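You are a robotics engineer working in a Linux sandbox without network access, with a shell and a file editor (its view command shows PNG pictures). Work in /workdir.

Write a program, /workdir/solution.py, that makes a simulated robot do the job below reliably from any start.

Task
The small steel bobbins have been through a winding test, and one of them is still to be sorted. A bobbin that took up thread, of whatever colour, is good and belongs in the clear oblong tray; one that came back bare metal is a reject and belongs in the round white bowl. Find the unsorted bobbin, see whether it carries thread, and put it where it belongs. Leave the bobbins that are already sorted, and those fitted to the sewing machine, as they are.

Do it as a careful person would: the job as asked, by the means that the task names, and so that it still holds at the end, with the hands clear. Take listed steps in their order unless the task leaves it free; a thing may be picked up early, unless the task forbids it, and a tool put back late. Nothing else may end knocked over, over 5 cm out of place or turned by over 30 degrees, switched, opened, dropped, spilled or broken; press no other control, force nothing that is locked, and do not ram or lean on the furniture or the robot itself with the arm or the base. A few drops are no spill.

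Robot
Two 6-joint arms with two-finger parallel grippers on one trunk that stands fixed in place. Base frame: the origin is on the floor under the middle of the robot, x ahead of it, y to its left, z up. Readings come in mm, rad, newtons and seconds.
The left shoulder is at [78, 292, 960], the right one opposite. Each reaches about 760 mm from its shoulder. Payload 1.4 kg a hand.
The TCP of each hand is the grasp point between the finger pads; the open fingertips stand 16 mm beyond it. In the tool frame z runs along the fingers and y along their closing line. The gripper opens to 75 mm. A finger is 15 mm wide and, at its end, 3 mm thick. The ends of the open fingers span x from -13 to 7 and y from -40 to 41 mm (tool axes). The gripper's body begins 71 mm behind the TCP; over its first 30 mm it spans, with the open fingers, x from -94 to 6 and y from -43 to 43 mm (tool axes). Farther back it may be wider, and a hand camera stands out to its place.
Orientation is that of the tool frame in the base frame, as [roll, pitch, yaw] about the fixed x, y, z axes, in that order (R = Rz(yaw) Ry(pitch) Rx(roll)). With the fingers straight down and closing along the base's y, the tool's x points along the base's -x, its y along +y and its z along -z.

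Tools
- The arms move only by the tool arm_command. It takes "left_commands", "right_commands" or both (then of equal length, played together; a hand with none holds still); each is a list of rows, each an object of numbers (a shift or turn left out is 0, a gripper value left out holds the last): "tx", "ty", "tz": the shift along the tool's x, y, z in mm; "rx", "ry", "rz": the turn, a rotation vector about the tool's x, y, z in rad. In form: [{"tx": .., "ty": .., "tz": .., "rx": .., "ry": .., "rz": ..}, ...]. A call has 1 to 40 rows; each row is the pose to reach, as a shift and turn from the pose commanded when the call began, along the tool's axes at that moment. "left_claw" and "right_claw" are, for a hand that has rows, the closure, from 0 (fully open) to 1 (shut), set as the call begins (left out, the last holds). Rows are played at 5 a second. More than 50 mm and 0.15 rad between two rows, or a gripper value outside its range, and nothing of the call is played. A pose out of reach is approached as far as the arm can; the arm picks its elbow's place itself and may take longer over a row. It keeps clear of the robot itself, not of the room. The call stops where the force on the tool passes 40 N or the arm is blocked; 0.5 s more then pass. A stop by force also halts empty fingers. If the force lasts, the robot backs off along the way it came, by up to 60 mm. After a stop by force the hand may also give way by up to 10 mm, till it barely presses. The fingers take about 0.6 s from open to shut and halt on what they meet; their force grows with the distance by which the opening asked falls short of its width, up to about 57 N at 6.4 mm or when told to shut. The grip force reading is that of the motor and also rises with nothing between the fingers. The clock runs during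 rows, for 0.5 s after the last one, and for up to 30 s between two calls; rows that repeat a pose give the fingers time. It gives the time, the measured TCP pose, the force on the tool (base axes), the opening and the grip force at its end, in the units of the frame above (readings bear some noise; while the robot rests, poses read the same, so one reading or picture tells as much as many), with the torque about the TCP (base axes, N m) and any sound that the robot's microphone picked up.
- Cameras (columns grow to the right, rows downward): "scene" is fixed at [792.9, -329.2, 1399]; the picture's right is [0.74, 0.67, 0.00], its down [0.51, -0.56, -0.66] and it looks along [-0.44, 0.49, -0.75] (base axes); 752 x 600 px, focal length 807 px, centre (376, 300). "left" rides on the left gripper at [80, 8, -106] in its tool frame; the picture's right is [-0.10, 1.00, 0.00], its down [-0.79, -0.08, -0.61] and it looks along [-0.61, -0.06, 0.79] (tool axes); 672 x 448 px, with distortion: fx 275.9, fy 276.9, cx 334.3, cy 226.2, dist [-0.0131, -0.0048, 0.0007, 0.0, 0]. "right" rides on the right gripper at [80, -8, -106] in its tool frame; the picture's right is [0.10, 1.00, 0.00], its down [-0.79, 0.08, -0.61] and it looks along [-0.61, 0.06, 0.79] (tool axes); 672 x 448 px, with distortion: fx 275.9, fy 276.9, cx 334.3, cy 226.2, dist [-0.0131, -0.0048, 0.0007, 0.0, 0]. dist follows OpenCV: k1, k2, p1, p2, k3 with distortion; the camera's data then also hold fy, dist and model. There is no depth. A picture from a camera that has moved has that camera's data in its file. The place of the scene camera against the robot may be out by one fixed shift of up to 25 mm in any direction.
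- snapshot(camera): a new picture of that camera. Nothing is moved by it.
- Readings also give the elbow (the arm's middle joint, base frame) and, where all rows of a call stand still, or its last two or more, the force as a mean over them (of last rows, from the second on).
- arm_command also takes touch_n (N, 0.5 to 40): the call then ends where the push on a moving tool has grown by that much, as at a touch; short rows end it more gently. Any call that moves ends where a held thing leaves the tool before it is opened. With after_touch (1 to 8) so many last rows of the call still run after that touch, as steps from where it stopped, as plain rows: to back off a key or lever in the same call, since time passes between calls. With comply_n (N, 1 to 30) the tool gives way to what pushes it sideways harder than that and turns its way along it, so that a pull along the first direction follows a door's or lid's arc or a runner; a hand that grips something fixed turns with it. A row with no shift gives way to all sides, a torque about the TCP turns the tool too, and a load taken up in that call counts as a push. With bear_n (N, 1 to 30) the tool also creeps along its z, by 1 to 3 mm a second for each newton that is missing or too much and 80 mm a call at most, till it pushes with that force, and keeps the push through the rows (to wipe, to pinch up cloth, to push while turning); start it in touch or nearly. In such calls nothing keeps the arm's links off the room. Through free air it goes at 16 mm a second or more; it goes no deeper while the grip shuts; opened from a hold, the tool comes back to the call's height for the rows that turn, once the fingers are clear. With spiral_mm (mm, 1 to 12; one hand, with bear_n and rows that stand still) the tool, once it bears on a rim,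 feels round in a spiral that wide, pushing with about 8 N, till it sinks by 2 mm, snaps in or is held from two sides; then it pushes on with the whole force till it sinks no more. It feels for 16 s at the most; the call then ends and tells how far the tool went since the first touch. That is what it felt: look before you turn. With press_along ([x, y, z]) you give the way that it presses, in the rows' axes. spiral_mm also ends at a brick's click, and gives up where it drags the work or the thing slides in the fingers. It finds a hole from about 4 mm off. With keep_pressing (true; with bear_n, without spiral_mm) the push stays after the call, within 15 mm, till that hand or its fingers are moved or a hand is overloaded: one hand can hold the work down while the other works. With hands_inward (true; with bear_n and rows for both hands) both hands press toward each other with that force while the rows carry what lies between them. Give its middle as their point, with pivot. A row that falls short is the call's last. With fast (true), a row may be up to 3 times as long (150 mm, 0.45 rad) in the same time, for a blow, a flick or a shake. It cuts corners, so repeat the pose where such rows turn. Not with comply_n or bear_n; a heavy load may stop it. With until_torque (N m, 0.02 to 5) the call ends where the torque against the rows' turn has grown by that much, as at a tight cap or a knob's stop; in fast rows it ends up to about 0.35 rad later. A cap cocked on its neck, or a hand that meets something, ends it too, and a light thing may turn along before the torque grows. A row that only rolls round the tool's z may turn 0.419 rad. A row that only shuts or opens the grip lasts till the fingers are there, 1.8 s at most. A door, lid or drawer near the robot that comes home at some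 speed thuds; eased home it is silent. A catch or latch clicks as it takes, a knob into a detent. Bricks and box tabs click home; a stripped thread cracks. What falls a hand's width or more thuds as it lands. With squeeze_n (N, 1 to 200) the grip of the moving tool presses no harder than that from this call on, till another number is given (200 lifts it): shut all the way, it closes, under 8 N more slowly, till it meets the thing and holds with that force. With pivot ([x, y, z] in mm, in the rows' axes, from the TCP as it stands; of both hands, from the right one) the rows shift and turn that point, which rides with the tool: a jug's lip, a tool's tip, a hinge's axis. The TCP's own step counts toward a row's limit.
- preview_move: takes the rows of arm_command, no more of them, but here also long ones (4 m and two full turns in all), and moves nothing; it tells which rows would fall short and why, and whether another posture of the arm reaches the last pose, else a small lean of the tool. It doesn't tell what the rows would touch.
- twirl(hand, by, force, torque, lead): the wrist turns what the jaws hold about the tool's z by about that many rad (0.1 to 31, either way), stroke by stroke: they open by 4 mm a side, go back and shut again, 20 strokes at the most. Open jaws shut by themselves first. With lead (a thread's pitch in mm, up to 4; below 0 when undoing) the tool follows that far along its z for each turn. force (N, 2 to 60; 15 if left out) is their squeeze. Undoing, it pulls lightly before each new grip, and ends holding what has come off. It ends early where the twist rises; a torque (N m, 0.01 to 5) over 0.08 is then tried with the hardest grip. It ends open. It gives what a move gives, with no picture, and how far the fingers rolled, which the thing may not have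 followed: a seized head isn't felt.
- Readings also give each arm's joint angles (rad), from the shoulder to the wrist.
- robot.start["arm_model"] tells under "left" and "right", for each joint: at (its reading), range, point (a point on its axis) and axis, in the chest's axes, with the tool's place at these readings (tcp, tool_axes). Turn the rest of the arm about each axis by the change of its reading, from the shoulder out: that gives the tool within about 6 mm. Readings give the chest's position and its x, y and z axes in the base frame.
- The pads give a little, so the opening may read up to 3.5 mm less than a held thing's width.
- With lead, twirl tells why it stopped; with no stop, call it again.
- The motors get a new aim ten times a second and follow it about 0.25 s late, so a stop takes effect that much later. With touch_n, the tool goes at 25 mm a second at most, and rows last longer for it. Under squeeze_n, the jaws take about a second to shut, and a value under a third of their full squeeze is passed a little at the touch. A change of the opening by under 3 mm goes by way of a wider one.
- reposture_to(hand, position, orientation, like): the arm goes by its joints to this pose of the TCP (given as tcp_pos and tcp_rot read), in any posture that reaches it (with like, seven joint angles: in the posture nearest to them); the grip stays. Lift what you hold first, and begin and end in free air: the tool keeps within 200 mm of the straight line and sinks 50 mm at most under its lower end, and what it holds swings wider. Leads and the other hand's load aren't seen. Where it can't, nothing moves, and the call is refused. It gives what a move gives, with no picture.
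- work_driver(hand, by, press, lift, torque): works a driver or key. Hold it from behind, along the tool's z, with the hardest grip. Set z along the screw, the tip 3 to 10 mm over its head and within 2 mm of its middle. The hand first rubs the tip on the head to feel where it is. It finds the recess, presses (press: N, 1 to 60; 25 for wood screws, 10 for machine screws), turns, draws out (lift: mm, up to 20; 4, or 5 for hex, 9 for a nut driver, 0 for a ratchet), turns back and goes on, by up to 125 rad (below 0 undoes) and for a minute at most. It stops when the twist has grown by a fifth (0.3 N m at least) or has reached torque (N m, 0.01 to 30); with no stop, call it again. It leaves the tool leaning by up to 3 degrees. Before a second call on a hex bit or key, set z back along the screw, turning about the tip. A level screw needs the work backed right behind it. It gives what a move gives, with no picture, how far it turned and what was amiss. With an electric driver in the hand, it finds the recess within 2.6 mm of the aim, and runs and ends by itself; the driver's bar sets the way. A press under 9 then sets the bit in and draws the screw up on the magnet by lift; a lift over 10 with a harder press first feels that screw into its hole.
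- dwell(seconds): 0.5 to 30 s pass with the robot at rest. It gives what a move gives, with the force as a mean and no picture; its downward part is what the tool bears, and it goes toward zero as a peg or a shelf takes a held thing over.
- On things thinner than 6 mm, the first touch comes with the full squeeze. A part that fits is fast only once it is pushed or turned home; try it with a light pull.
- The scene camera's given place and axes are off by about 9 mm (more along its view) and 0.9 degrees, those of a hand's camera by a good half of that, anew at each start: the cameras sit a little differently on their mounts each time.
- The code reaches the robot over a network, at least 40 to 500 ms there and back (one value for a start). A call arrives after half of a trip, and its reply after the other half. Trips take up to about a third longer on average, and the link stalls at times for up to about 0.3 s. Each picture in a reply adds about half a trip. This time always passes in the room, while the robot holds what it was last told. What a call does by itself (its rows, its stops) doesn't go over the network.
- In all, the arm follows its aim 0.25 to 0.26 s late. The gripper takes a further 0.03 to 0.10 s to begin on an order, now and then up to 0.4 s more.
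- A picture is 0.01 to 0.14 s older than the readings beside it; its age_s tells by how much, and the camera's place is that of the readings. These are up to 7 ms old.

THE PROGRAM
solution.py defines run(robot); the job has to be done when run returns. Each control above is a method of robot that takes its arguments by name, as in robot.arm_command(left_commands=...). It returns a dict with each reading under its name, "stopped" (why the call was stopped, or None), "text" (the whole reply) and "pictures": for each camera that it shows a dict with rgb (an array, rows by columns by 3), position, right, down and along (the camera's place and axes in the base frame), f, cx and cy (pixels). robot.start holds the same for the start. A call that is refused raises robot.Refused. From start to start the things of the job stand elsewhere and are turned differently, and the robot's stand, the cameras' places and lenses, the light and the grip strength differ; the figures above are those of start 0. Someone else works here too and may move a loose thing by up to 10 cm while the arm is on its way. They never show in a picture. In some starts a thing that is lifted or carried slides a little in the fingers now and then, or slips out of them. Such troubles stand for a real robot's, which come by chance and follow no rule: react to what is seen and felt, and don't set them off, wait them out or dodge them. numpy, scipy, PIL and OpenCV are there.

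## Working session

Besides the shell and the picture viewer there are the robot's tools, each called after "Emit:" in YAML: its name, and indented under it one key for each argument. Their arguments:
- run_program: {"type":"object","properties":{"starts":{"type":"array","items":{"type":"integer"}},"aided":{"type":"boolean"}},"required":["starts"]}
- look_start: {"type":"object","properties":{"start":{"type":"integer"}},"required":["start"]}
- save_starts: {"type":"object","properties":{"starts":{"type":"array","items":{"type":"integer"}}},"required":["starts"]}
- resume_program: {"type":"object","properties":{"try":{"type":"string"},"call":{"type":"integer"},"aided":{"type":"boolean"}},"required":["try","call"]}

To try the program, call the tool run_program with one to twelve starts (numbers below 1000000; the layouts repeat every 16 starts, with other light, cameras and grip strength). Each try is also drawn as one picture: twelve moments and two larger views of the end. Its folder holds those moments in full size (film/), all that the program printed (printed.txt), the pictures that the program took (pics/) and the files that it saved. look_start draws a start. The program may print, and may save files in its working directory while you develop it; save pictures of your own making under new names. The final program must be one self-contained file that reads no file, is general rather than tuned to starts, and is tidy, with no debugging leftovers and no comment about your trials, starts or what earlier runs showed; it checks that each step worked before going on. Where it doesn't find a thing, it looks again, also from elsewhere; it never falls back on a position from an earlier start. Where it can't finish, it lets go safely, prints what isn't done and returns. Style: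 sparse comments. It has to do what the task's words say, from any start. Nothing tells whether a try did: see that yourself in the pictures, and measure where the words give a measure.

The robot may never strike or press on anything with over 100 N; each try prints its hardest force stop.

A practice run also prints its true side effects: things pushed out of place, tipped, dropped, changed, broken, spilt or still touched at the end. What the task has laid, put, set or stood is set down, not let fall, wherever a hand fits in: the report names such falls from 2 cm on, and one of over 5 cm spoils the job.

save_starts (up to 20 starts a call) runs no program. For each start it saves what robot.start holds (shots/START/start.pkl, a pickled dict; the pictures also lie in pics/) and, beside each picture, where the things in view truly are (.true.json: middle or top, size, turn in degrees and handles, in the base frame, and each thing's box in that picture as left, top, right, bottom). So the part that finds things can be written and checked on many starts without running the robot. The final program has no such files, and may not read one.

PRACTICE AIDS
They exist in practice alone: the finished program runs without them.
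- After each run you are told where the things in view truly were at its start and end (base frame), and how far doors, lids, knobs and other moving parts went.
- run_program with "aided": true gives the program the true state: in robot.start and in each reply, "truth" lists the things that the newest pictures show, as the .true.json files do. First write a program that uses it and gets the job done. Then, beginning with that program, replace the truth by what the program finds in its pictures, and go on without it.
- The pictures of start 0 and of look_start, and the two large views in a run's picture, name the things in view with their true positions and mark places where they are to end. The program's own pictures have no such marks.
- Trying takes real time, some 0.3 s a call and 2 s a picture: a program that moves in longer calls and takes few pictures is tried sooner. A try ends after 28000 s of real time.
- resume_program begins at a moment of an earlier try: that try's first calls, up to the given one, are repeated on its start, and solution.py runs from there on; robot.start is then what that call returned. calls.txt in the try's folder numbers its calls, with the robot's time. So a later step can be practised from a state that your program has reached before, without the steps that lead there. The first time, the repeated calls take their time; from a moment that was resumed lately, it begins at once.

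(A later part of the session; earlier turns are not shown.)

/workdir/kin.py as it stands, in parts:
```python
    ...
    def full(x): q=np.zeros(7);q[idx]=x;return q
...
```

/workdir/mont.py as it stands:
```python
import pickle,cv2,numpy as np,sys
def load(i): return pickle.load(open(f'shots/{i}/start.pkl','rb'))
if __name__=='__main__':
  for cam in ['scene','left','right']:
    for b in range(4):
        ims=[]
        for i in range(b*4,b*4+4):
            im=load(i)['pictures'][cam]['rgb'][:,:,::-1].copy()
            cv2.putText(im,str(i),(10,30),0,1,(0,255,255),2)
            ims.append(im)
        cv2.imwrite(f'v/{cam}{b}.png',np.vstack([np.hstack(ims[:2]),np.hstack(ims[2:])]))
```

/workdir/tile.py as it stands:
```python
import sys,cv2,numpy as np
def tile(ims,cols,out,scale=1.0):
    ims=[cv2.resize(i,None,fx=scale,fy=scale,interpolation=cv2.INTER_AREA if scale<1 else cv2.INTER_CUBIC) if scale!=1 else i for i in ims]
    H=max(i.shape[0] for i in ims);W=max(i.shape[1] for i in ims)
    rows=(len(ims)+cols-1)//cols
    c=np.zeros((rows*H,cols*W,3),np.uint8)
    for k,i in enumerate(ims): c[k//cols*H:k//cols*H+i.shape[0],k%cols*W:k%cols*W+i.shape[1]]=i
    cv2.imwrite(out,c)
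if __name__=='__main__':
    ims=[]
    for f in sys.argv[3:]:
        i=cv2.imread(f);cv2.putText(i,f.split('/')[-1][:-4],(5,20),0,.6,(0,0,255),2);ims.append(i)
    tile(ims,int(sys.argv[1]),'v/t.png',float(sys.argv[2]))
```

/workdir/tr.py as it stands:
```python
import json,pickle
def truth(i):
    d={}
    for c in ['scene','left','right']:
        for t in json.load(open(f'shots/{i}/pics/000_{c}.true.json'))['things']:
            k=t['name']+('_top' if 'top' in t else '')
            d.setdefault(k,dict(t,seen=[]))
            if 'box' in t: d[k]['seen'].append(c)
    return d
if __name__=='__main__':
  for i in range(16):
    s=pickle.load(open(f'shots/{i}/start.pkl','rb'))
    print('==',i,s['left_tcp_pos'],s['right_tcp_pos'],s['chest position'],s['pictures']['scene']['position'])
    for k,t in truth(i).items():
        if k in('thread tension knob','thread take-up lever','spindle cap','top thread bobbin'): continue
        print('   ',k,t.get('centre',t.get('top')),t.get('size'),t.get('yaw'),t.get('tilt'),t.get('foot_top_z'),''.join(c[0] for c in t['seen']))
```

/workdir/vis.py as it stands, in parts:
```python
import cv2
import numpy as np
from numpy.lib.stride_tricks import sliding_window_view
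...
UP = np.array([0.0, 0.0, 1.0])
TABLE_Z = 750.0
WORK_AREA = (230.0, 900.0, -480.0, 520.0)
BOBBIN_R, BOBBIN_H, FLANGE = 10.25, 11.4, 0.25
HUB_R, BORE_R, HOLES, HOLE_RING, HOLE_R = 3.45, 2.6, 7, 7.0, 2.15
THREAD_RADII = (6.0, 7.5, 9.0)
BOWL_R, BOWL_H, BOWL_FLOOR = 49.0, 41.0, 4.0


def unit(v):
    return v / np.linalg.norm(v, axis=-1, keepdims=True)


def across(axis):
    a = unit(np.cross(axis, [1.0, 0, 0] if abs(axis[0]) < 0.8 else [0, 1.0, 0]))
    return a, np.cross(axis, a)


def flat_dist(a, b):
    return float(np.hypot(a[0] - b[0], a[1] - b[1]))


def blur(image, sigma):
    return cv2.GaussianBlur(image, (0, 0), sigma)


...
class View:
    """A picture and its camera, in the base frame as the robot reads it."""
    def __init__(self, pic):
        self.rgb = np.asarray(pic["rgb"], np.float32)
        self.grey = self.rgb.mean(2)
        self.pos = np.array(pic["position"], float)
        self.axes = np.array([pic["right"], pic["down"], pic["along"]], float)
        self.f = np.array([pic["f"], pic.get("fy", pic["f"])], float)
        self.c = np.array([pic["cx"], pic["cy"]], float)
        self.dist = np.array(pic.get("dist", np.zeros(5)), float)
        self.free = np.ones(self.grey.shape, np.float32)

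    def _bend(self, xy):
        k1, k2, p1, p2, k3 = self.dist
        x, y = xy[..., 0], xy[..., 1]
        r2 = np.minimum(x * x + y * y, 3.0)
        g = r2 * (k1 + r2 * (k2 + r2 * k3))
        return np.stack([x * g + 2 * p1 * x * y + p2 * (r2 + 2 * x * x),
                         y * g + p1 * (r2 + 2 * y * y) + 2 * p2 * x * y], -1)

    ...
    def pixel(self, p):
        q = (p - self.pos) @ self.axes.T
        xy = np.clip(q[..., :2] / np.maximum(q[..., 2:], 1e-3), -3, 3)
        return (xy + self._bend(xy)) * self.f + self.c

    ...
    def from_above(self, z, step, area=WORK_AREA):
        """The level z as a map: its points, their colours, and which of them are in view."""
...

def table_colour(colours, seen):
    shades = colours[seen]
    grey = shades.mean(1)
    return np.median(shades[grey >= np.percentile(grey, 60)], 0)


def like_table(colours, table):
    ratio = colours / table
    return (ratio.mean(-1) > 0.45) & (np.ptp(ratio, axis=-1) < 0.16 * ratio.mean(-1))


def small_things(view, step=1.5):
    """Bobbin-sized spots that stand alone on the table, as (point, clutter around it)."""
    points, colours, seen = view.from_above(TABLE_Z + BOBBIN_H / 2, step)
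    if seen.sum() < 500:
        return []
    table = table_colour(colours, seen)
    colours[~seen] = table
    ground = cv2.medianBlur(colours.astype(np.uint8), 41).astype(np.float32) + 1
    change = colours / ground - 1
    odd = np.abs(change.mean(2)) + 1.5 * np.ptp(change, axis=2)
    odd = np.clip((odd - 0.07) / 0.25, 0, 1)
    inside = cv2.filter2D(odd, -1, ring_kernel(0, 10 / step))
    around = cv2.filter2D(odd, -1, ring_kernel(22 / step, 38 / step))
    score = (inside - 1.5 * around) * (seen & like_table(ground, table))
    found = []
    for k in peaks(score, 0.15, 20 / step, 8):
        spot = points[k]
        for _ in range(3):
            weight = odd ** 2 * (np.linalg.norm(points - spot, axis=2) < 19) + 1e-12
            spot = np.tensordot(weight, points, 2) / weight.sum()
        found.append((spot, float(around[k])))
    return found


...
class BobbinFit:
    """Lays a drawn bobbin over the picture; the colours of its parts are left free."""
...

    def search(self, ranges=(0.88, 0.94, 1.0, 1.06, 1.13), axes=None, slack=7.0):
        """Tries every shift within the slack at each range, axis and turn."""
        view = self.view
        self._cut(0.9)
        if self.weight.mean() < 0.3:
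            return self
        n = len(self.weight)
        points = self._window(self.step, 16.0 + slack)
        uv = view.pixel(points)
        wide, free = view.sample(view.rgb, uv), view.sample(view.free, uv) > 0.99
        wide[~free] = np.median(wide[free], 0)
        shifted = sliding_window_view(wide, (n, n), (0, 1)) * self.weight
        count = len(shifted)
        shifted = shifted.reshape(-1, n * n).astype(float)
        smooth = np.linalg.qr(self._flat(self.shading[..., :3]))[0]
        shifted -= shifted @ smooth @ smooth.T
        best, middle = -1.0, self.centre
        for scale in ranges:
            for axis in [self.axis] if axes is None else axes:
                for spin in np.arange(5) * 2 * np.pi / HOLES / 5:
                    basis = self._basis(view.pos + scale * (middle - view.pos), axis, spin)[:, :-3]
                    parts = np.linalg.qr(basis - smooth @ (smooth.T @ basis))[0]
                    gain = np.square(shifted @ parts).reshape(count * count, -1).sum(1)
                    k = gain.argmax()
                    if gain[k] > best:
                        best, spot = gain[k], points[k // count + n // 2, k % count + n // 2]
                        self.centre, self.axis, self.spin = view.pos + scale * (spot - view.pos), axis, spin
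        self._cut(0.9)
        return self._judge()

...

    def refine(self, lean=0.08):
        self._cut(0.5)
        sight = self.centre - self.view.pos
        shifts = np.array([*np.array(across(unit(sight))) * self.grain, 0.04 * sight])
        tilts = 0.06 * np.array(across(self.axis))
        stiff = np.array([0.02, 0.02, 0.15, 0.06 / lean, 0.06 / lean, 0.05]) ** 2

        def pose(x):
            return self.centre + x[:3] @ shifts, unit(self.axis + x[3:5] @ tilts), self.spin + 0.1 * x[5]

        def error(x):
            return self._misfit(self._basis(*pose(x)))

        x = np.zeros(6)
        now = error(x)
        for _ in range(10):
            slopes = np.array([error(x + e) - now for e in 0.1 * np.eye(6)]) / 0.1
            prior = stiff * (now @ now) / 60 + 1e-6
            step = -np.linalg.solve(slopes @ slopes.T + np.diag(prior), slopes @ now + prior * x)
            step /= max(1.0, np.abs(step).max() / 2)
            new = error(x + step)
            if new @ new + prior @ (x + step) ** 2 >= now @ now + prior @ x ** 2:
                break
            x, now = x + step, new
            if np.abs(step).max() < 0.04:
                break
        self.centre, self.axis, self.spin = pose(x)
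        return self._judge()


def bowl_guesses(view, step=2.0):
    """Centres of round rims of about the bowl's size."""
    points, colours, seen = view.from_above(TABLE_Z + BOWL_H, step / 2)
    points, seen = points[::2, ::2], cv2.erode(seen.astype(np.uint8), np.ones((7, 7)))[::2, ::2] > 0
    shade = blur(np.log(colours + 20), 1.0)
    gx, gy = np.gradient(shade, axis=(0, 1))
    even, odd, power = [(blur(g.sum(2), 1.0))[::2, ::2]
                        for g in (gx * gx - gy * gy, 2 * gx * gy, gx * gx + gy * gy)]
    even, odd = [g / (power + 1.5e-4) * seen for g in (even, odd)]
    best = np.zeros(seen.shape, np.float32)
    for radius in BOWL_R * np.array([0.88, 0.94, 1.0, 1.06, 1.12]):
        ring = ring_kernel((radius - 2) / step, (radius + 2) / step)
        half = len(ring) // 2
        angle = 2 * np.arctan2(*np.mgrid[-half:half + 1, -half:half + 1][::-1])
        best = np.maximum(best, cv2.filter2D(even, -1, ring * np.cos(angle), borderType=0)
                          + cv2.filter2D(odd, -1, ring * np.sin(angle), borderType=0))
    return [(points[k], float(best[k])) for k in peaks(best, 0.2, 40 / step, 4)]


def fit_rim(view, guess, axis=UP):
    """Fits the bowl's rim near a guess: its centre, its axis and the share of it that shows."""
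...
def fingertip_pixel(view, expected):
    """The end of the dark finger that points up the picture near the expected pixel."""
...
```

View /workdir/v/t.png

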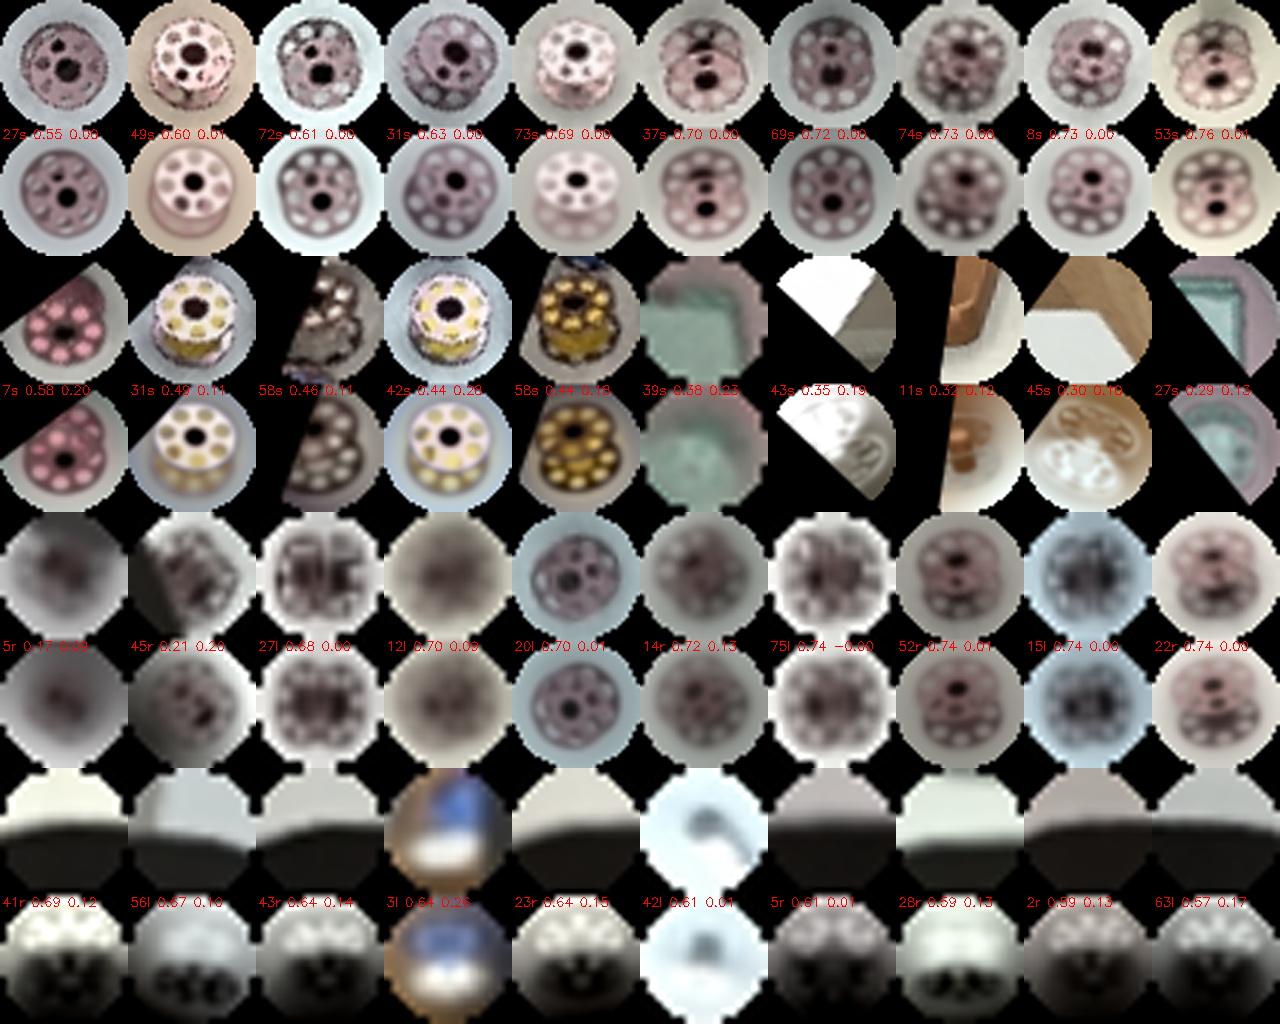

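```bash
cd /workdir; cat > main.py <<'E'


def fingertip_offset(view, tcp, rot, opening):
    """How far the hand's camera sits from its given place, judged by the two fingertips."""
    tips = tcp + (TIP + np.outer([-1, 1], [0, opening / 2 + 1.9, 0])) @ rot.T
    seen = [fingertip_pixel(view, view.pixel(tip)) for tip in tips]
    if any(uv is None for uv in seen):
        return None
    fit = least_squares(lambda x: (view.pixel(tips - rot @ x) - seen).ravel(), np.zeros(3))
    return fit.x if np.abs(fit.fun).max() < 1.5 and np.abs(fit.x).max() < 22 else None


def hide_gripper(view):
    dark = (view.grey < 0.42 * np.percentile(view.grey, 80)).astype(np.uint8)
    labels = cv2.connectedComponents(cv2.morphologyEx(dark, cv2.MORPH_OPEN, np.ones((11, 11))))[1]
    own = np.isin(labels, [k for k in np.unique(labels[-6:, 200:-200]) if k]).astype(np.uint8)
    for _ in range(16):
        own = cv2.dilate(own, np.ones((3, 3))) & dark
    view.free[cv2.dilate(own, np.ones((7, 7))) > 0] = 0


def clear_table(view, point, radius):
    """Whether the picture shows nothing but table around the point."""
    _, colours, seen = view.from_above(point[2], 2.0, area_around(point, radius))
    if seen.mean() < 0.5:
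        return False
    shade = blur(np.log(colours + 20), 1.0)
    rough = np.abs(np.gradient(shade, axis=(0, 1))).max((0, 3)) > 0.03
    inner = cv2.erode(seen.astype(np.uint8), np.ones((7, 7))) > 0
    return like_table(colours, view.table)[seen].mean() > 0.98 and (rough & inner).sum() < 10


def examine(view, point, axis=UP, ranges=WIDE_RANGES, slack=7.0):
    """The best drawing of a bobbin near the point: lying flat or on its rims, bare or wound."""
    fit = BobbinFit(view, point, axis).search(ranges, slack=slack)
    if fit.match > 0.15:
        fit.refine()
    if fit.match < 0.55:
        wound = BobbinFit(view, point, axis, THREAD_RADII[-1]).search(ranges, slack=slack)
        fit = max(fit, wound.refine() if wound.match > 0.15 else wound, key=lambda f: f.match)
    return fit


def examine_on_rims(view, point):
    axes = [np.array([np.cos(a), np.sin(a), 0.0]) for a in np.arange(12) * np.pi / 12]
    fits = [BobbinFit(view, point, core=core).search((0.85, 0.93, 1.0), axes)
            for core in (HUB_R, THREAD_RADII[-1])]
    fit = max(fits, key=lambda f: f.match)
    return fit.refine(0.2) if fit.match > 0.1 else fit


def thread_evidence(fit):
    """Above 0 where a body of thread between the flanges explains the picture better than a hub."""
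    misfits = []
    for core in (HUB_R, *THREAD_RADII):
        other = copy.copy(fit)
        other.core = core
        misfits.append(other.refine().misfit)
    return float(np.log(misfits[0] / min(misfits[1:])))


def find_bowl(view, near=None):
    best, best_share = None, 0.0
    for guess, roundness in bowl_guesses(view, WORK_AREA if near is None else area_around(near, 200)):
        centre, axis, share = fit_rim(view, guess)
        if share < 0.4 or abs(centre[2] - TABLE_Z - BOWL_H) > 0.14 * np.linalg.norm(centre - view.pos):
            continue
        _, colours, seen = view.from_above(centre[2], 3.0, area_around(centre, 30))
        if seen.any() and white(np.median(colours[seen], 0) / view.table) and share + roundness > best_share:
            best, best_share = (centre, axis), share + roundness
    return best


def white(ratio):
    return ratio.mean() > 0.4 and np.ptp(ratio) < 0.4 * ratio.mean() and ratio[1] > 0.47 * (ratio[0] + ratio[2])


def stance(side, point, tilt, yaw=0.0, roll=0.0):
    """Tool axes with the fingers leaning away from the arm's foot; angles in degrees."""
    heading = np.degrees(np.arctan2(*(point[:2] - ARM_FOOT[side])[::-1])) + yaw
    lean = Rotation.from_euler("ZY", [heading, -tilt], degrees=True).as_matrix()
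    return lean @ np.diag([-1.0, 1.0, -1.0]) @ Rotation.from_euler("z", roll, degrees=True).as_matrix()


def stretch(side, tcp, rot):
    """The distance that upper arm and forearm have to span."""
    wrist = tcp + rot @ WRIST
    out = np.r_[unit(wrist[:2] - ARM_FOOT[side]), 0.0]
    along = unit((rot[:, 2] @ out) * out + rot[2, 2] * UP)
    return np.linalg.norm(wrist - WRIST_LINK * along - np.r_[ARM_FOOT[side], SHOULDER_Z] - SHOULDER_OUT * out)


def hand_balls(opening):
    """Balls (x, y, z, radius) in tool axes that cover fingers, body and camera."""
    g = opening / 2
    half = [(2, g + 1, 11, 5), (-4, g + 3, -3, 10), (-6, g + 7, -22, 13), (-28, g + 7, -22, 11),
            (-5, g + 15, -46, 15), (-45, g + 15, -48, 15), (-84, g + 12, -52, 13), (-5, 35, -78, 14),
            (-84, 35, -78, 14)]
    return np.array(half + [(x, -y, z, r) for x, y, z, r in half] + [(86, 0, -112, 24), (30, 0, -120, 16)])


def gap_to_bowl(balls, rim):
    out = np.hypot(*(balls[:, :2] - rim[:2]).T) - BOWL_R - 1
    return (np.hypot(np.maximum(out, 0), np.maximum(balls[:, 2] - rim[2], 0)) - balls[:, 3]).min()


def grasp_tcp(centre, rot, foot):
    """The TCP that puts the pads round a bobbin whose foot is at that height."""
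    ahead = unit(np.cross(rot[:, 1], UP))
    return np.r_[(centre - 3.0 * ahead)[:2], foot + TIP_HEIGHT] - rot @ TIP


def plan_grasp(side, centre, axis, rim, least_tilt=LEAST_TILT):
    """The easiest (cost, axes) with which this hand gets at the bobbin, or None."""
    best, balls = None, hand_balls(NARROW)
    foot = centre[2] - foot_depth(axis)
    for tilt in np.arange(5.0, MOST_TILT + 1, 1.0):
        for yaw in (0, -15, 15, -30, 30, -45, 45, -60, 60):
            rot = stance(side, centre, tilt, yaw)
            tcp = grasp_tcp(centre, rot, foot)
            if stretch(side, tcp + 25 * UP, rot) > EASY_STRETCH:
                continue
            cost = abs(tilt - least_tilt) + 0.3 * abs(yaw) + 3 * max(tilt - EASY_TILT, 0)
            if abs(axis[2]) < 0.7:
                skew = np.degrees(np.arcsin(min(abs(rot[:, 1] @ axis), 1.0)))
                cost += 1.5 * min(skew + 4, 90 - skew)
            if rim is not None:
                rim_here = np.r_[rim[:2], foot + BOWL_H]
                gap = gap_to_bowl(np.c_[tcp + balls[:, :3] @ rot.T, balls[:, 3]], rim_here)
                sight = np.linspace(tcp + rot @ balls[-2, :3], centre, 12)
                cost += 2 * max(25 - gap, 0) + 25 * (gap_to_bowl(np.c_[sight, np.full(12, 8)], rim_here) < 0)
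                if gap < 3:
                    continue
            if best is None or cost < best[0]:
                best = cost, rot
    return best


def foot_depth(axis):
    return BOBBIN_H / 2 * abs(axis[2]) + BOBBIN_R * np.hypot(axis[0], axis[1]) * (abs(axis[2]) < 0.9)


def tilt_to_reach(side, point, limit=EASY_STRETCH):
    for tilt in np.arange(LEAST_TILT, 90, 1.0):
        rot = stance(side, point, tilt)
        if all(stretch(side, np.r_[point[:2], TABLE_Z + h] - rot @ HELD, rot) < limit for h in (10, 70)):
            return tilt
    return 90.0


class Setback(Exception):
    """A step did not work; the job goes on from a fresh look."""


class Arm:
    def __init__(self, robot, side):
        self.robot, self.side, self.offsets = robot, side, []
        self._read(robot.start)
        self.aim = self.pos, self.rot
        self.holding = False

    def _read(self, reply):
        self.pos = np.array(reply[self.side + "_tcp_pos"], float)
        self.rot = Rotation.from_euler("xyz", reply[self.side + "_tcp_rot"]).as_matrix()
        self.opening = float(reply[self.side + "_opening"])

    def move(self, pos, rot=None, stride=30.0, opening=None, rest=1, **options):
        """Goes in a straight line; tells whether nothing stopped it."""
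        start, start_rot = self.aim
        rot = start_rot if rot is None else rot
        way = np.r_[start_rot.T @ (pos - start), Rotation.from_matrix(start_rot.T @ rot).as_rotvec()]
        count = int(np.ceil(max(np.linalg.norm(way[:3]) / stride, np.linalg.norm(way[3:]) / 0.08, 1)))
        t = np.arange(1, min(count, 34) + 1) / min(count, 34)
        shares = np.r_[t - 0.45 * np.sin(2 * np.pi * t) / (2 * np.pi), np.ones(rest)]
        options[self.side + "_commands"] = [dict(zip(ROW_KEYS, (k * way).tolist())) for k in shares]
        if opening is not None:
            options[self.side + "_claw"] = 1 - opening / WIDE
        reply = self.robot.arm_command(**options)
        self._read(reply)
        cut = bool(reply["stopped"]) or "out of reach" in reply["text"] or np.linalg.norm(self.pos - pos) > 30
        self.aim = (self.pos, self.rot) if cut else (np.array(pos, float), rot)
        if self.holding and self.opening < LEAST_HELD:
            self.holding = False
            raise Setback("the bobbin slipped out")
        return not cut

    def go(self, pos, rot=None, **options):
        if not self.move(pos, rot, **options):
            raise Setback(f"the {self.side} arm did not get there")

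    def settle(self, pos, rot=None, within=1.5, tries=5, **options):
        """Moves on until the readings, not just the command, are at the place."""
        for _ in range(tries):
            self.go(self.aim[0] + pos - self.pos, rot, **{"stride": 15.0, **options})
            if np.linalg.norm(pos - self.pos) < within:
                break

    def grip(self, opening, **options):
        self.move(self.aim[0], opening=opening, rest=4, **options)

    def rise(self, height):
        if self.pos[2] < TABLE_Z + height - 10:
            inward = np.r_[unit(ARM_FOOT[self.side] - self.pos[:2]), 0.0]
            target = np.r_[self.aim[0][:2], TABLE_Z + height]
            while stretch(self.side, target, self.aim[1]) > FULL_STRETCH and flat_dist(target, self.pos) < 60:
                target += 5 * inward
            self.move(target)

    def park(self):
        target = np.r_[ARM_FOOT[self.side] * [1, 1.2] + [210, 0], 970.0]
        if np.linalg.norm(self.pos - target) > 40:
            self.rise(130)
            self.move(target, stance(self.side, target, 5))

    def look(self, pic=None):
        view = View(pic or self.robot.snapshot(camera=self.side)["pictures"][self.side])
        if self.opening > WIDE - 5:
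            offset = fingertip_offset(view, self.pos, self.rot, self.opening)
            if offset is not None:
                self.offsets.append(offset)
        if self.offsets:
            view.pos = view.pos + self.rot @ np.median(self.offsets, 0)
        hide_gripper(view)
        return view


class Job:
    def __init__(self, robot):
        self.robot = robot
        self.arms = {side: Arm(robot, side) for side in ARM_FOOT}
        self.rim = None
        self.wound = None
        self.ruled_out = []

    def scene(self):
        return View(self.robot.snapshot(camera="scene")["pictures"]["scene"])

    def other(self, arm):
        return self.arms["left" if arm.side == "right" else "right"]

    def loose_bobbin(self, view, near=None):
        """The likeliest bobbin in the picture that stands alone, within reach and outside the bowl."""
        best, best_score = None, 0.0
        for point, clutter in small_things(view, WORK_AREA if near is None else area_around(near, 190)):
            if (min(flat_dist(point, foot) for foot in ARM_FOOT.values()) > 720
                    or any(flat_dist(point, p) < 25 for p in self.ruled_out)):
                continue
            fit = examine(view, point)
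            if fit.match < 0.55 and clutter < 0.12 and fit.stands_clear():
                fit = max(fit, examine_on_rims(view, point), key=lambda f: f.match)
            score = fit.match - clutter
            if fit.match > LEAST_MATCH and fit.stands_clear() and score > best_score:
                best, best_score = fit, score
            if best_score > 0.65:
                break
        return best

    def views(self):
        """Ever more pictures of the table, from the fixed camera and then from both hands."""
        yield self.scene()
        for arm in sorted(self.arms.values(), key=lambda a: -a.pos[0]):
            self.other(arm).park()
            sign = np.sign(ARM_FOOT[arm.side][1])
            for x, y, height, tilt in LOOKOUTS:
                point = np.array([x, sign * y, TABLE_Z + height])
                arm.rise(130)
                arm.move(point, stance(arm.side, point, tilt), opening=WIDE)
                yield arm.look()
            arm.park()
        yield self.scene()

    def survey(self, first=()):
        bobbin = None
        for view in itertools.chain(first, self.views()):
            if self.rim is None:
                bowl = find_bowl(view)
                self.rim = bowl and on_level(view, bowl[0], TABLE_Z + BOWL_H)
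            if bobbin is None:
                fit = self.loose_bobbin(view)
                bobbin = fit and (on_level(view, fit.centre, TABLE_Z + foot_depth(fit.axis)), fit.axis)
            if bobbin is not None and self.rim is not None:
                break
        return bobbin

    def choose(self, centre, axis):
        """The arm and tool axes for the grasp, if possible of a hand that also reaches the bowl."""
        options = []
        for side, arm in self.arms.items():
            tilt = tilt_to_reach(side, self.rim)
            direct = tilt <= EASY_TILT
            plan = plan_grasp(side, centre, axis, self.rim, tilt if direct else LEAST_TILT)
            if plan:
                options.append((plan[0] + (0.3 * tilt if direct else RELAY_COST), side, plan[1]))
        if not options:
            raise Setback("no hand gets at the bobbin")
        _, side, rot = min(options, key=lambda o: o[0])
        return self.arms[side], rot

    def home_in(self, centre, axis):
        """Brings a hand above the bobbin, and follows it if it has been moved."""
        arm, rot = self.choose(centre, axis)
        for _ in range(4):
            self.other(arm).park()
            arm.rise(100)
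            arm.go(self.above(arm, centre, rot, 100), rot, opening=WIDE)
            view = arm.look()
            fit = self.loose_bobbin(view, centre)
            if fit is None:
                raise Setback("no bobbin under the hand")
            bowl = find_bowl(view, self.rim)
            if bowl:
                self.rim = on_level(view, bowl[0], fit.centre[2] - foot_depth(fit.axis) + BOWL_H)
            was, centre, axis = centre, fit.centre, fit.axis
            best, rot = self.choose(centre, axis)
            if best is arm and flat_dist(was, centre) < 45:
                return arm, rot, fit
            arm = best
        raise Setback("the bobbin does not stay put")

    @staticmethod
    def above(arm, centre, rot, height):
        inward = np.r_[unit(ARM_FOOT[arm.side] - centre[:2]), 0.0]
        tcp = grasp_tcp(centre, rot, TABLE_Z) + height * UP
        while stretch(arm.side, tcp, rot) > EASY_STRETCH:
            tcp += 5 * inward
        return tcp

    def track(self, arm, last):
        fit = examine(arm.look(), last.centre, last.axis, CLOSE_RANGES, 9.0)
        if fit.match < LEAST_MATCH:
            raise Setback("the bobbin is no longer where it was")
        return fit

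    def pick(self, centre, axis):
        arm, rot, fit = self.home_in(centre, axis)

        def grasp_place():
            return grasp_tcp(fit.centre, arm.rot, fit.centre[2] - foot_depth(fit.axis))

        arm.go(grasp_tcp(fit.centre, rot, fit.centre[2] - foot_depth(fit.axis)) + 55 * UP, rot)
        fit = self.track(arm, fit)
        evidence = thread_evidence(fit)
        if len(arm.offsets) < 2:
            raise Setback("the fingertips do not show")
        arm.grip(NARROW)
        arm.settle(grasp_place() + 18 * UP, within=4.0)
        fit = self.track(arm, fit)
        evidence += thread_evidence(fit)
        print("evidence", evidence)
        for _ in range(3):
            arm.settle(grasp_place(), tries=3)
            fit = self.track(arm, fit)
            miss = grasp_place() - arm.pos
            print("miss", miss.round(1))
            if abs(miss[2]) < 2.5 and abs(miss @ unit(np.cross(rot[:, 1], UP))) < 2.5 and abs(miss @ rot[:, 1]) < 3:
                break
        self.table = fit.centre[2] - foot_depth(fit.axis)
        arm.grip(0.0, squeeze_n=SQUEEZE)
        if not LEAST_HELD < arm.opening < 2 * BOBBIN_R + 4:
            raise Setback("the fingers missed the bobbin")
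        arm.holding = True
        self.lift = arm.pos + arm.rot @ HELD - self.table * UP
        arm.go(arm.aim[0] + 30 * UP, stride=15.0)
        arm.look()
        return arm

    def set_down(self, arm, floor):
        """Lowers the held bobbin until the floor takes it, and lets go."""
        rot = arm.aim[1]
        tcp = floor + self.lift[2] * UP - arm.rot @ HELD
        arm.settle(tcp + 10 * UP, within=3.0, tries=2)
        arm.look()
        for _ in range(10):
            arm.go(arm.aim[0] - 2.5 * UP)
            print("   lower", (arm.pos - tcp).round(1))
        arm.holding = False
        arm.grip(arm.opening + 12)
        arm.look()
        arm.go(arm.aim[0] + 80 * UP, stride=15.0)
        arm.look()

    def put_in_bowl(self, arm):
        rot = stance(arm.side, self.rim, tilt_to_reach(arm.side, self.rim))
        arm.go(np.r_[arm.aim[0][:2], self.table + 70 + self.lift[2] - (arm.rot @ HELD)[2]], stride=15.0)
        rim = np.r_[self.rim[:2], self.table + BOWL_H]
        for _ in range(3):
            arm.go(rim + (25 + self.lift[2]) * UP - rot @ HELD, rot, stride=20.0)
            bowl = find_bowl(arm.look(), rim)
            if bowl is None:
                raise Setback("no bowl under the hand")
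            was, rim = rim, bowl[0]
            print("rim", rim.round(1), bowl[1].round(3))
            self.rim = rim
            if flat_dist(was, rim) < 4:
                break
        self.set_down(arm, rim - (BOWL_H - BOWL_FLOOR) * bowl[1])

    def run(self):
        first = [View(self.robot.start["pictures"]["scene"])]
        first += [arm.look(self.robot.start["pictures"][side]) for side, arm in self.arms.items()]
        bobbin = self.survey(first)
        print(bobbin, self.rim)
        arm = self.pick(*bobbin)
        if tilt_to_reach(arm.side, self.rim) > EASY_TILT + 3:
            spot = np.array([480.0, 30.0, self.table])
            rot = stance(arm.side, spot, LEAST_TILT)
            arm.go(spot + 40 * UP - rot @ HELD, rot, stride=20.0)
            self.set_down(arm, spot)
            arm = self.pick(spot + 5 * UP, UP)
        self.put_in_bowl(arm)
        arm.park()


def run(robot):
    Job(robot).run()
E
python3 - <<'E'
s=open('vis.py').read()
s=s.replace("import cv2\n","import copy\nimport itertools\n\nimport cv2\n",1)
s=s.replace("BOWL_R, BOWL_H, BOWL_FLOOR = 49.0, 41.0, 4.0\n","""BOWL_R, BOWL_H, BOWL_FLOOR = 49.0, 41.0, 4.0
LEAST_MATCH = 0.4
WIDE_RANGES, CLOSE_RANGES = (0.82, 0.88, 0.94, 1.0, 1.06, 1.13, 1.2), (0.96, 1.0, 1.04)

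ARM_FOOT = {"left": np.array([60.0, 300.0]), "right": np.array([60.0, -300.0])}
SHOULDER_Z, SHOULDER_OUT, WRIST_LINK = 960.0, 20.0, 74.0
EASY_STRETCH, FULL_STRETCH = 494.0, 508.0
LEAST_TILT, EASY_TILT, MOST_TILT = 22.0, 36.0, 46.0
RELAY_COST = 35.0
ROW_KEYS = ("tx", "ty", "tz", "rx", "ry", "rz")
LOOKOUTS = ((400, 200, 190, 15), (400, 20, 190, 15), (520, 170, 150, 28), (500, 0, 150, 28))

# Points in tool axes: the wrist's middle, the lowest corner of the fingers, a held bobbin's middle.
WRIST, TIP, HELD = np.array([-44.0, 0, -166.0]), np.array([7.0, 0, 16.0]), np.array([2.5, 0, 14.0])
TIP_HEIGHT = 2.0
WIDE, NARROW, LEAST_HELD, SQUEEZE = 75.0, 42.0, 5.0, 20.0
""")
s=s.replace("def blur(","""def area_around(point, radius):
    return point[0] - radius, point[0] + radius, point[1] - radius, point[1] + radius


def blur(""",1)
s=s.replace("""        self.free = np.ones(self.grey.shape, np.float32)
""","""        self.free = np.ones(self.grey.shape, np.float32)
        self.table = self._table_colour()

    def _table_colour(self):
        _, colours, seen = self.from_above(TABLE_Z, 6.0)
        shades = colours[seen] if seen.sum() > 50 else self.rgb.reshape(-1, 3)
        grey = shades.mean(1)
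        return np.median(shades[grey >= np.percentile(grey, 60)], 0) + 1
""")
a=s.index("def table_colour(colours");b=s.index("def like_table")
s=s[:a]+'''def on_level(view, point, z):
    """Where the line of sight through the point meets the level z."""
    return view.pos + (point - view.pos) * (z - view.pos[2]) / (point[2] - view.pos[2])


'''+s[b:]
s=s.replace("def small_things(view, step=1.5)","def small_things(view, area, step=1.5)").replace("BOBBIN_H / 2, step)","BOBBIN_H / 2, step, area)")
s=s.replace("    table = table_colour(colours, seen)\n    colours[~seen] = table\n","    colours[~seen] = np.median(colours[seen], 0)\n")
s=s.replace("""    odd = np.clip((odd - 0.07) / 0.25, 0, 1)
""","""    odd = np.clip((odd - 0.07) / 0.25, 0, 1) * seen
""")
s=s.replace("like_table(ground, table))","like_table(ground, view.table))")
s=s.replace("def bowl_guesses(view, step=2.0)","def bowl_guesses(view, area, step=2.0)").replace("BOWL_H, step / 2)","BOWL_H, step / 2, area)")
s=s.replace("def search(self, ranges=(0.88, 0.94, 1.0, 1.06, 1.13), axes=None","def search(self, ranges, axes=None")
s=s.replace("""    def refine(self, lean""","""    def stands_clear(self):
        \"\"\"Whether the ground is of one shade all round.\"\"\"
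        rings = (self.shading[..., 3] < np.exp(-2.5 * 0.85)) & (self.weight > 0.99)
        grey = self.patch[rings.ravel()].mean(1)
        return self.weight.mean() > 0.55 and np.percentile(grey, 15) > 0.55 * np.percentile(grey, 85)

    def refine(self, lean""")
open('vis.py','w').write(s)
E
cat > dbg.py <<'E'


import pickle, time
_run = run
class Proxy:
    def __init__(s, robot):
        s._r = robot; s.start = robot.start; s.Refused = robot.Refused; s.n = 0
    def snapshot(s, camera):
        r = s._r.snapshot(camera=camera); s.n += 1
        print(f"  #{s.n} snap {camera}")
        return r
    def arm_command(s, **k):
        r = s._r.arm_command(**k); s.n += 1
        h = 'left' if 'left_commands' in k else 'right'
        extra = [f"{a}: {r[a]}" for a in r if not a.startswith(('left_', 'right_', 'chest', 'left joints', 'right joints')) and a not in ('text', 't', 'stopped', 'pictures', 'truth')]
        print(f"  #{s.n} {h[0]} t{r['t']} pos{r[h+'_tcp_pos']} F{r[h+'_force']} o{r[h+'_opening']} g{r[h+'_grasp_force']}", r['stopped'] or '', *extra)
        return r
    def __getattr__(s, a): return getattr(s._r, a)
_ref = BobbinFit.refine
def _look(f):
    def g(*a, **k):
        r = f(*a, **k)
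        if r is not None: print("   fit", f.__name__, r.centre.round(1), r.axis.round(3), round(r.match, 2), r.core)
        return r
    return g
Job.track = _look(Job.track); Job.loose_bobbin = _look(Job.loose_bobbin)
def run(robot):
    _run(Proxy(robot))
    print("cpu", round(time.process_time()))
E
cat vis.py main.py dbg.py > solution.py
cat > t3.py <<'E'
import cv2,sys,json,time
cv2.setNumThreads(1)
exec(open('vis.py').read()+open('main.py').read())
from mont import load
from tr import truth
from multiprocessing import Pool
class R: pass
def one(i):
    r=R();r.start=load(i);j=Job(r);T=truth(i);out=[]
    b=np.array(T['empty bobbin']['centre']);w=np.array(T['bead bowl']['centre'])
    for c in ['scene','left','right']:
        t=time.time()
        v=View(r.start['pictures'][c]) if c=='scene' else j.arms[c].look(r.start['pictures'][c])
        f=j.loose_bobbin(v);bo=find_bowl(v)
        out.append((i,c,c in T['empty bobbin']['seen'],f and round(flat_dist(on_level(v,f.centre,756),b)),f and round(f.match,2),c in T['bead bowl']['seen'],bo and round(flat_dist(on_level(v,bo[0],791),w)),time.time()-t))
    return out
if __name__=='__main__':
    o=[x for y in Pool(2).map(one,range(76)) for x in y]
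    for c in ['scene','left','right']:
        q=[x for x in o if x[1]==c]
        print(c,'bobbin missed',[x[0] for x in q if x[2] and x[3] is None],'wrong',[(x[0],x[3],x[4]) for x in q if x[3] is not None and x[3]>60])
        print('   bowl missed',[x[0] for x in q if x[5] and x[6] is None],'wrong',[(x[0],x[6]) for x in q if x[6] is not None and x[6]>60],'time',np.mean([x[7] for x in q]).round(1),np.max([x[7] for x in q]).round(1))
E
export OMP_NUM_THREADS=1 OPENBLAS_NUM_THREADS=1; time python3 t3.py
```

```text
scene bobbin missed [] wrong []
   bowl missed [] wrong [(39, 77)] time 2.7 12.1
left bobbin missed [5, 18, 37, 44] wrong [(7, 226, 0.42), (26, 265, 0.47), (46, 323, 0.47), (47, 251, 0.66), (48, 75, 0.84), (58, 205, 0.41)]
   bowl missed [2, 20, 36, 43, 46, 55, 69, 75] wrong [(1, 237), (3, 704), (4, 546), (5, 725), (9, 688), (11, 120), (17, 237), (18, 667), (19, 707), (21, 224), (25, 744), (26, 70), (27, 499), (30, 63), (32, 563), (33, 142), (35, 664), (37, 724), (39, 138), (40, 689), (41, 738), (42, 296), (48, 228), (49, 356), (50, 639), (51, 704), (52, 295), (53, 701), (56, 238), (57, 710), (58, 149), (60, 638), (64, 329), (65, 100), (67, 664), (68, 280), (73, 714), (74, 74)] time 2.5 7.1
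right bobbin missed [17, 45, 55, 69] wrong [(5, 310, 0.47), (11, 125, 0.53), (12, 233, 0.42), (31, 343, 0.41), (35, 280, 0.5), (37, 217, 0.6), (43, 155, 0.41), (47, 361, 0.45), (59, 152, 0.43), (63, 340, 0.4), (65, 552, 0.49)]
   bowl missed [30, 35] wrong [(36, 512), (52, 218), (62, 381)] time 3.1 8.7
real	5m24.154s
user	9m45.446s
sys	0m19.488s
```

Emit:
run_program:
  starts: [0]

```text
start 0: the program ran to its end; ended at 63 s after 37 calls; force stops 0; side effects: none; picture: runs/007_start0/film.png
truly, at the start (base frame, mm): empty bobbin middle [428.0, 101.0, 756.0], turned -45.0 degrees; bead bowl top [576.0, -81.0, 754.0], turned 51.0 degrees; bead bowl middle [576.0, -81.0, 771.0], turned 51.0 degrees; thimble middle [650.0, 290.0, 760.0], turned -90.0 degrees; thread tension knob middle [666.0, -300.0, 924.0], turned to 135.0 degrees (shut 0.0, open 270.0); marking chalk middle [648.0, 381.0, 753.0], turned -70.0 degrees; thread take-up lever middle [688.0, -283.0, 942.0], turned to 0.0 degrees (shut 0.0, open 60.0); spindle cap middle [667.0, -349.0, 925.0], turned -90.0 degrees; top thread bobbin middle [675.0, -349.0, 924.0], turned -90.0 degrees; bobbin cover middle [684.0, -270.0, 802.0], slid to 0.0 (shut 0.0, open 34.0)
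truly, at the end (base frame, mm): empty bobbin middle [576.0, -82.0, 760.0], turned -85.0 degrees; bead bowl top [572.0, -83.0, 754.0], turned 49.0 degrees; thread tension knob middle [666.0, -300.0, 924.0], turned to 135.0 degrees (shut 0.0, open 270.0); top thread bobbin middle [675.0, -349.0, 924.0], turned -90.0 degrees; start and stop button middle [671.0, -400.0, 854.0], slid to -0.0 (shut 0.0, open 2.0); thread take-up lever middle [688.0, -283.0, 942.0], turned to 0.0 degrees (shut 0.0, open 60.0); marking chalk middle [648.0, 381.0, 753.0], turned -70.0 degrees; thimble middle [650.0, 290.0, 760.0], turned -90.0 degrees
truly, parts that move: thread tension knob turns from 0 (shut) to 270 (open) degrees: 135 at the start, 135 to 135 on the way, 135 at the end; thread take-up lever turns from 0 (shut) to 60 (open) degrees: 0 at the start, 0 to 0 on the way, 0 at the end; bobbin cover slides from 0 (shut) to 34 (open) mm: 0 at the start, 0 to 0 on the way, 0 at the end; needle bar slides from 0 (shut) to 15 (open) mm: 0.1 at the start, 0.1 to 0.1 on the way, 0.1 at the end; presser foot slides from 0 (shut) to 7 (open) mm: 0.5 at the start, 0.5 to 0.5 on the way, 0.5 at the end; presser foot lever turns from 0 (shut) to 75 (open) degrees: -0 at the start, -0 to -0 on the way, -0 at the end; start and stop button slides from 0 (shut) to 2 (open) mm: -0 at the start, -0 to -0 on the way, -0 at the end
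.5 pos[427.4, 110.7, 837.3] F[-1.5, -1.3, 1.0] o75.0 g0.1 
  #5 snap right
   fit track [425.5 113.6 760.9] [-0.021 -0.003  1.   ] 0.85 3.45
  #6 r t19.0 pos[426.3, 110.0, 834.4] F[-3.4, -4.9, -0.2] o42.1 g0.0 
  #7 r t20.8 pos[425.2, 111.4, 794.7] F[1.3, 0.1, 1.1] o42.1 g0.0 
  #8 snap right
   fit track [424.  114.1 761.2] [-0.024  0.001  1.   ] 0.84 3.45
evidence -1.4523687090689683
  #9 r t23.4 pos[421.1, 112.0, 775.7] F[0.4, 0.1, 1.8] o42.1 g0.1 
  #10 snap right
   fit track [423.  113.6 761.8] [-0.027 -0.003  1.   ] 0.79 3.45
miss [-0.9 -1.6 -0.2]
  #11 r t27.4 pos[421.3, 111.9, 774.6] F[-1.9, -1.4, 0.9] o19.7 g16.5 
  #12 r t28.7 pos[414.5, 103.4, 782.1] F[-0.8, -1.4, -2.7] o19.7 g16.1 
  #13 snap right
  #14 r t30.8 pos[416.2, 106.7, 832.2] F[-0.3, -0.8, -2.1] o19.7 g16.5 
  #15 r t34.4 pos[584.2, -78.8, 845.3] F[-3.2, -0.8, 0.2] o19.4 g17.3 
  #16 snap right
rim [577.4 -75.5 793.6] [-0.01   0.013  1.   ]
  #17 r t36.4 pos[571.3, -80.5, 825.2] F[8.3, 3.2, -0.1] o19.4 g17.3 
  #18 snap right
rim [576.4 -72.7 794.7] [-0.014  0.016  1.   ]
  #19 r t38.6 pos[580.2, -71.7, 808.5] F[0.4, 0.6, 2.7] o19.4 g16.9 
  #20 r t40.0 pos[571.5, -74.9, 780.9] F[2.4, 0.8, 0.1] o19.4 g16.9 
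  #21 snap right
  #22 r t41.5 pos[572.4, -74.2, 780.9] F[1.5, 1.3, 2.2] o19.4 g16.9 
   lower [-1.2  0.5  4.5]
  #23 r t42.7 pos[572.8, -74.2, 780.7] F[0.6, 0.3, 2.1] o19.4 g16.7 
   lower [-0.8  0.5  4.3]
  #24 r t43.9 pos[572.8, -74.1, 778.1] F[1.1, 0.4, 1.9] o19.4 g17.1 
   lower [-0.8  0.6  1.7]
  #25 r t45.0 pos[572.3, -74.1, 775.3] F[-1.8, -0.7, 2.6] o19.4 g16.2 
   lower [-1.3  0.6 -1.1]
  #26 r t46.1 pos[573.3, -73.7, 775.4] F[-3.1, -0.6, 1.8] o19.4 g16.4 
   lower [-0.3  1.  -1. ]
  #27 r t47.3 pos[574.1, -73.3, 775.2] F[-4.1, -2.2, 3.4] o19.4 g16.9 
   lower [ 0.5  1.4 -1.2]
  #28 r t48.4 pos[575.2, -72.5, 775.0] F[-0.8, -0.9, 2.5] o19.4 g16.4 
   lower [ 1.6  2.2 -1.4]
  #29 r t49.5 pos[575.3, -72.5, 774.8] F[-3.1, -1.4, 3.2] o19.4 g17.3 
   lower [ 1.7  2.2 -1.6]
  #30 r t50.6 pos[576.6, -72.2, 774.8] F[-1.7, -1.1, 4.5] o19.4 g17.0 
   lower [ 3.   2.5 -1.6]
  #31 r t51.7 pos[577.5, -71.7, 774.7] F[-3.2, -0.9, 4.6] o19.4 g16.7 
   lower [ 3.9  3.  -1.7]
  #32 r t54.1 pos[577.3, -72.6, 776.1] F[-3.1, -0.6, -0.1] o31.3 g0.0 
  #33 snap right
  #34 r t56.7 pos[567.0, -76.1, 820.5] F[0.4, 0.8, -2.1] o31.3 g0.1 
  #35 snap right
  #36 r t58.4 pos[567.6, -76.6, 869.6] F[0.3, 0.1, -2.5] o31.3 g0.1 
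  #37 r t62.3 pos[273.1, -359.0, 970.9] F[3.1, 1.3, 1.0] o31.3 g0.0 
cpu 13
```

```bash
cd /workdir; head -12 runs/007_start0/printed.txt; ls runs/007_start0/pics/*.png | tr '\n' ' '; F=$(ls runs/007_start0/pics/*right.png | tail -n +4 | head -9); python3 tile.py 3 0.7 $F
```

```text
   fit loose_bobbin [433.8 106.7 747.4] [-0.016  0.013  1.   ] 0.87 3.45
(array([438.37060818, 101.15277127, 755.69880377]), array([-0.01608386,  0.01268838,  0.99979014])) [587.61725674 -79.31727996 791.        ]
  #1 l t8.9 pos[271.8, 359.9, 970.0] F[3.2, 0.3, 0.4] o75.1 g0.0 
  #2 r t12.2 pos[437.5, 96.2, 873.8] F[-5.4, -6.3, -0.2] o75.0 g0.0 
  #3 snap right
   fit loose_bobbin [427.5 113.8 759.6] [-0.03  -0.005  1.   ] 0.85 3.45
  #4 r t15.5 pos[427.4, 110.7, 837.3] F[-1.5, -1.3, 1.0] o75.0 g0.1 
  #5 snap right
   fit track [425.5 113.6 760.9] [-0.021 -0.003  1.   ] 0.85 3.45
  #6 r t19.0 pos[426.3, 110.0, 834.4] F[-3.4, -4.9, -0.2] o42.1 g0.0 
  #7 r t20.8 pos[425.2, 111.4, 794.7] F[1.3, 0.1, 1.1] o42.1 g0.0 
  #8 snap right
runs/007_start0/pics/000_left.png runs/007_start0/pics/000_right.png runs/007_start0/pics/000_scene.png runs/007_start0/pics/004_right.png runs/007_start0/pics/007_right.png runs/007_start0/pics/011_right.png runs/007_start0/pics/013_right.png runs/007_start0/pics/017_right.png runs/007_start0/pics/021_right.png runs/007_start0/pics/023_right.png runs/007_start0/pics/027_right.png runs/007_start0/pics/041_right.png runs/007_start0/pics/043_right.png 
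```

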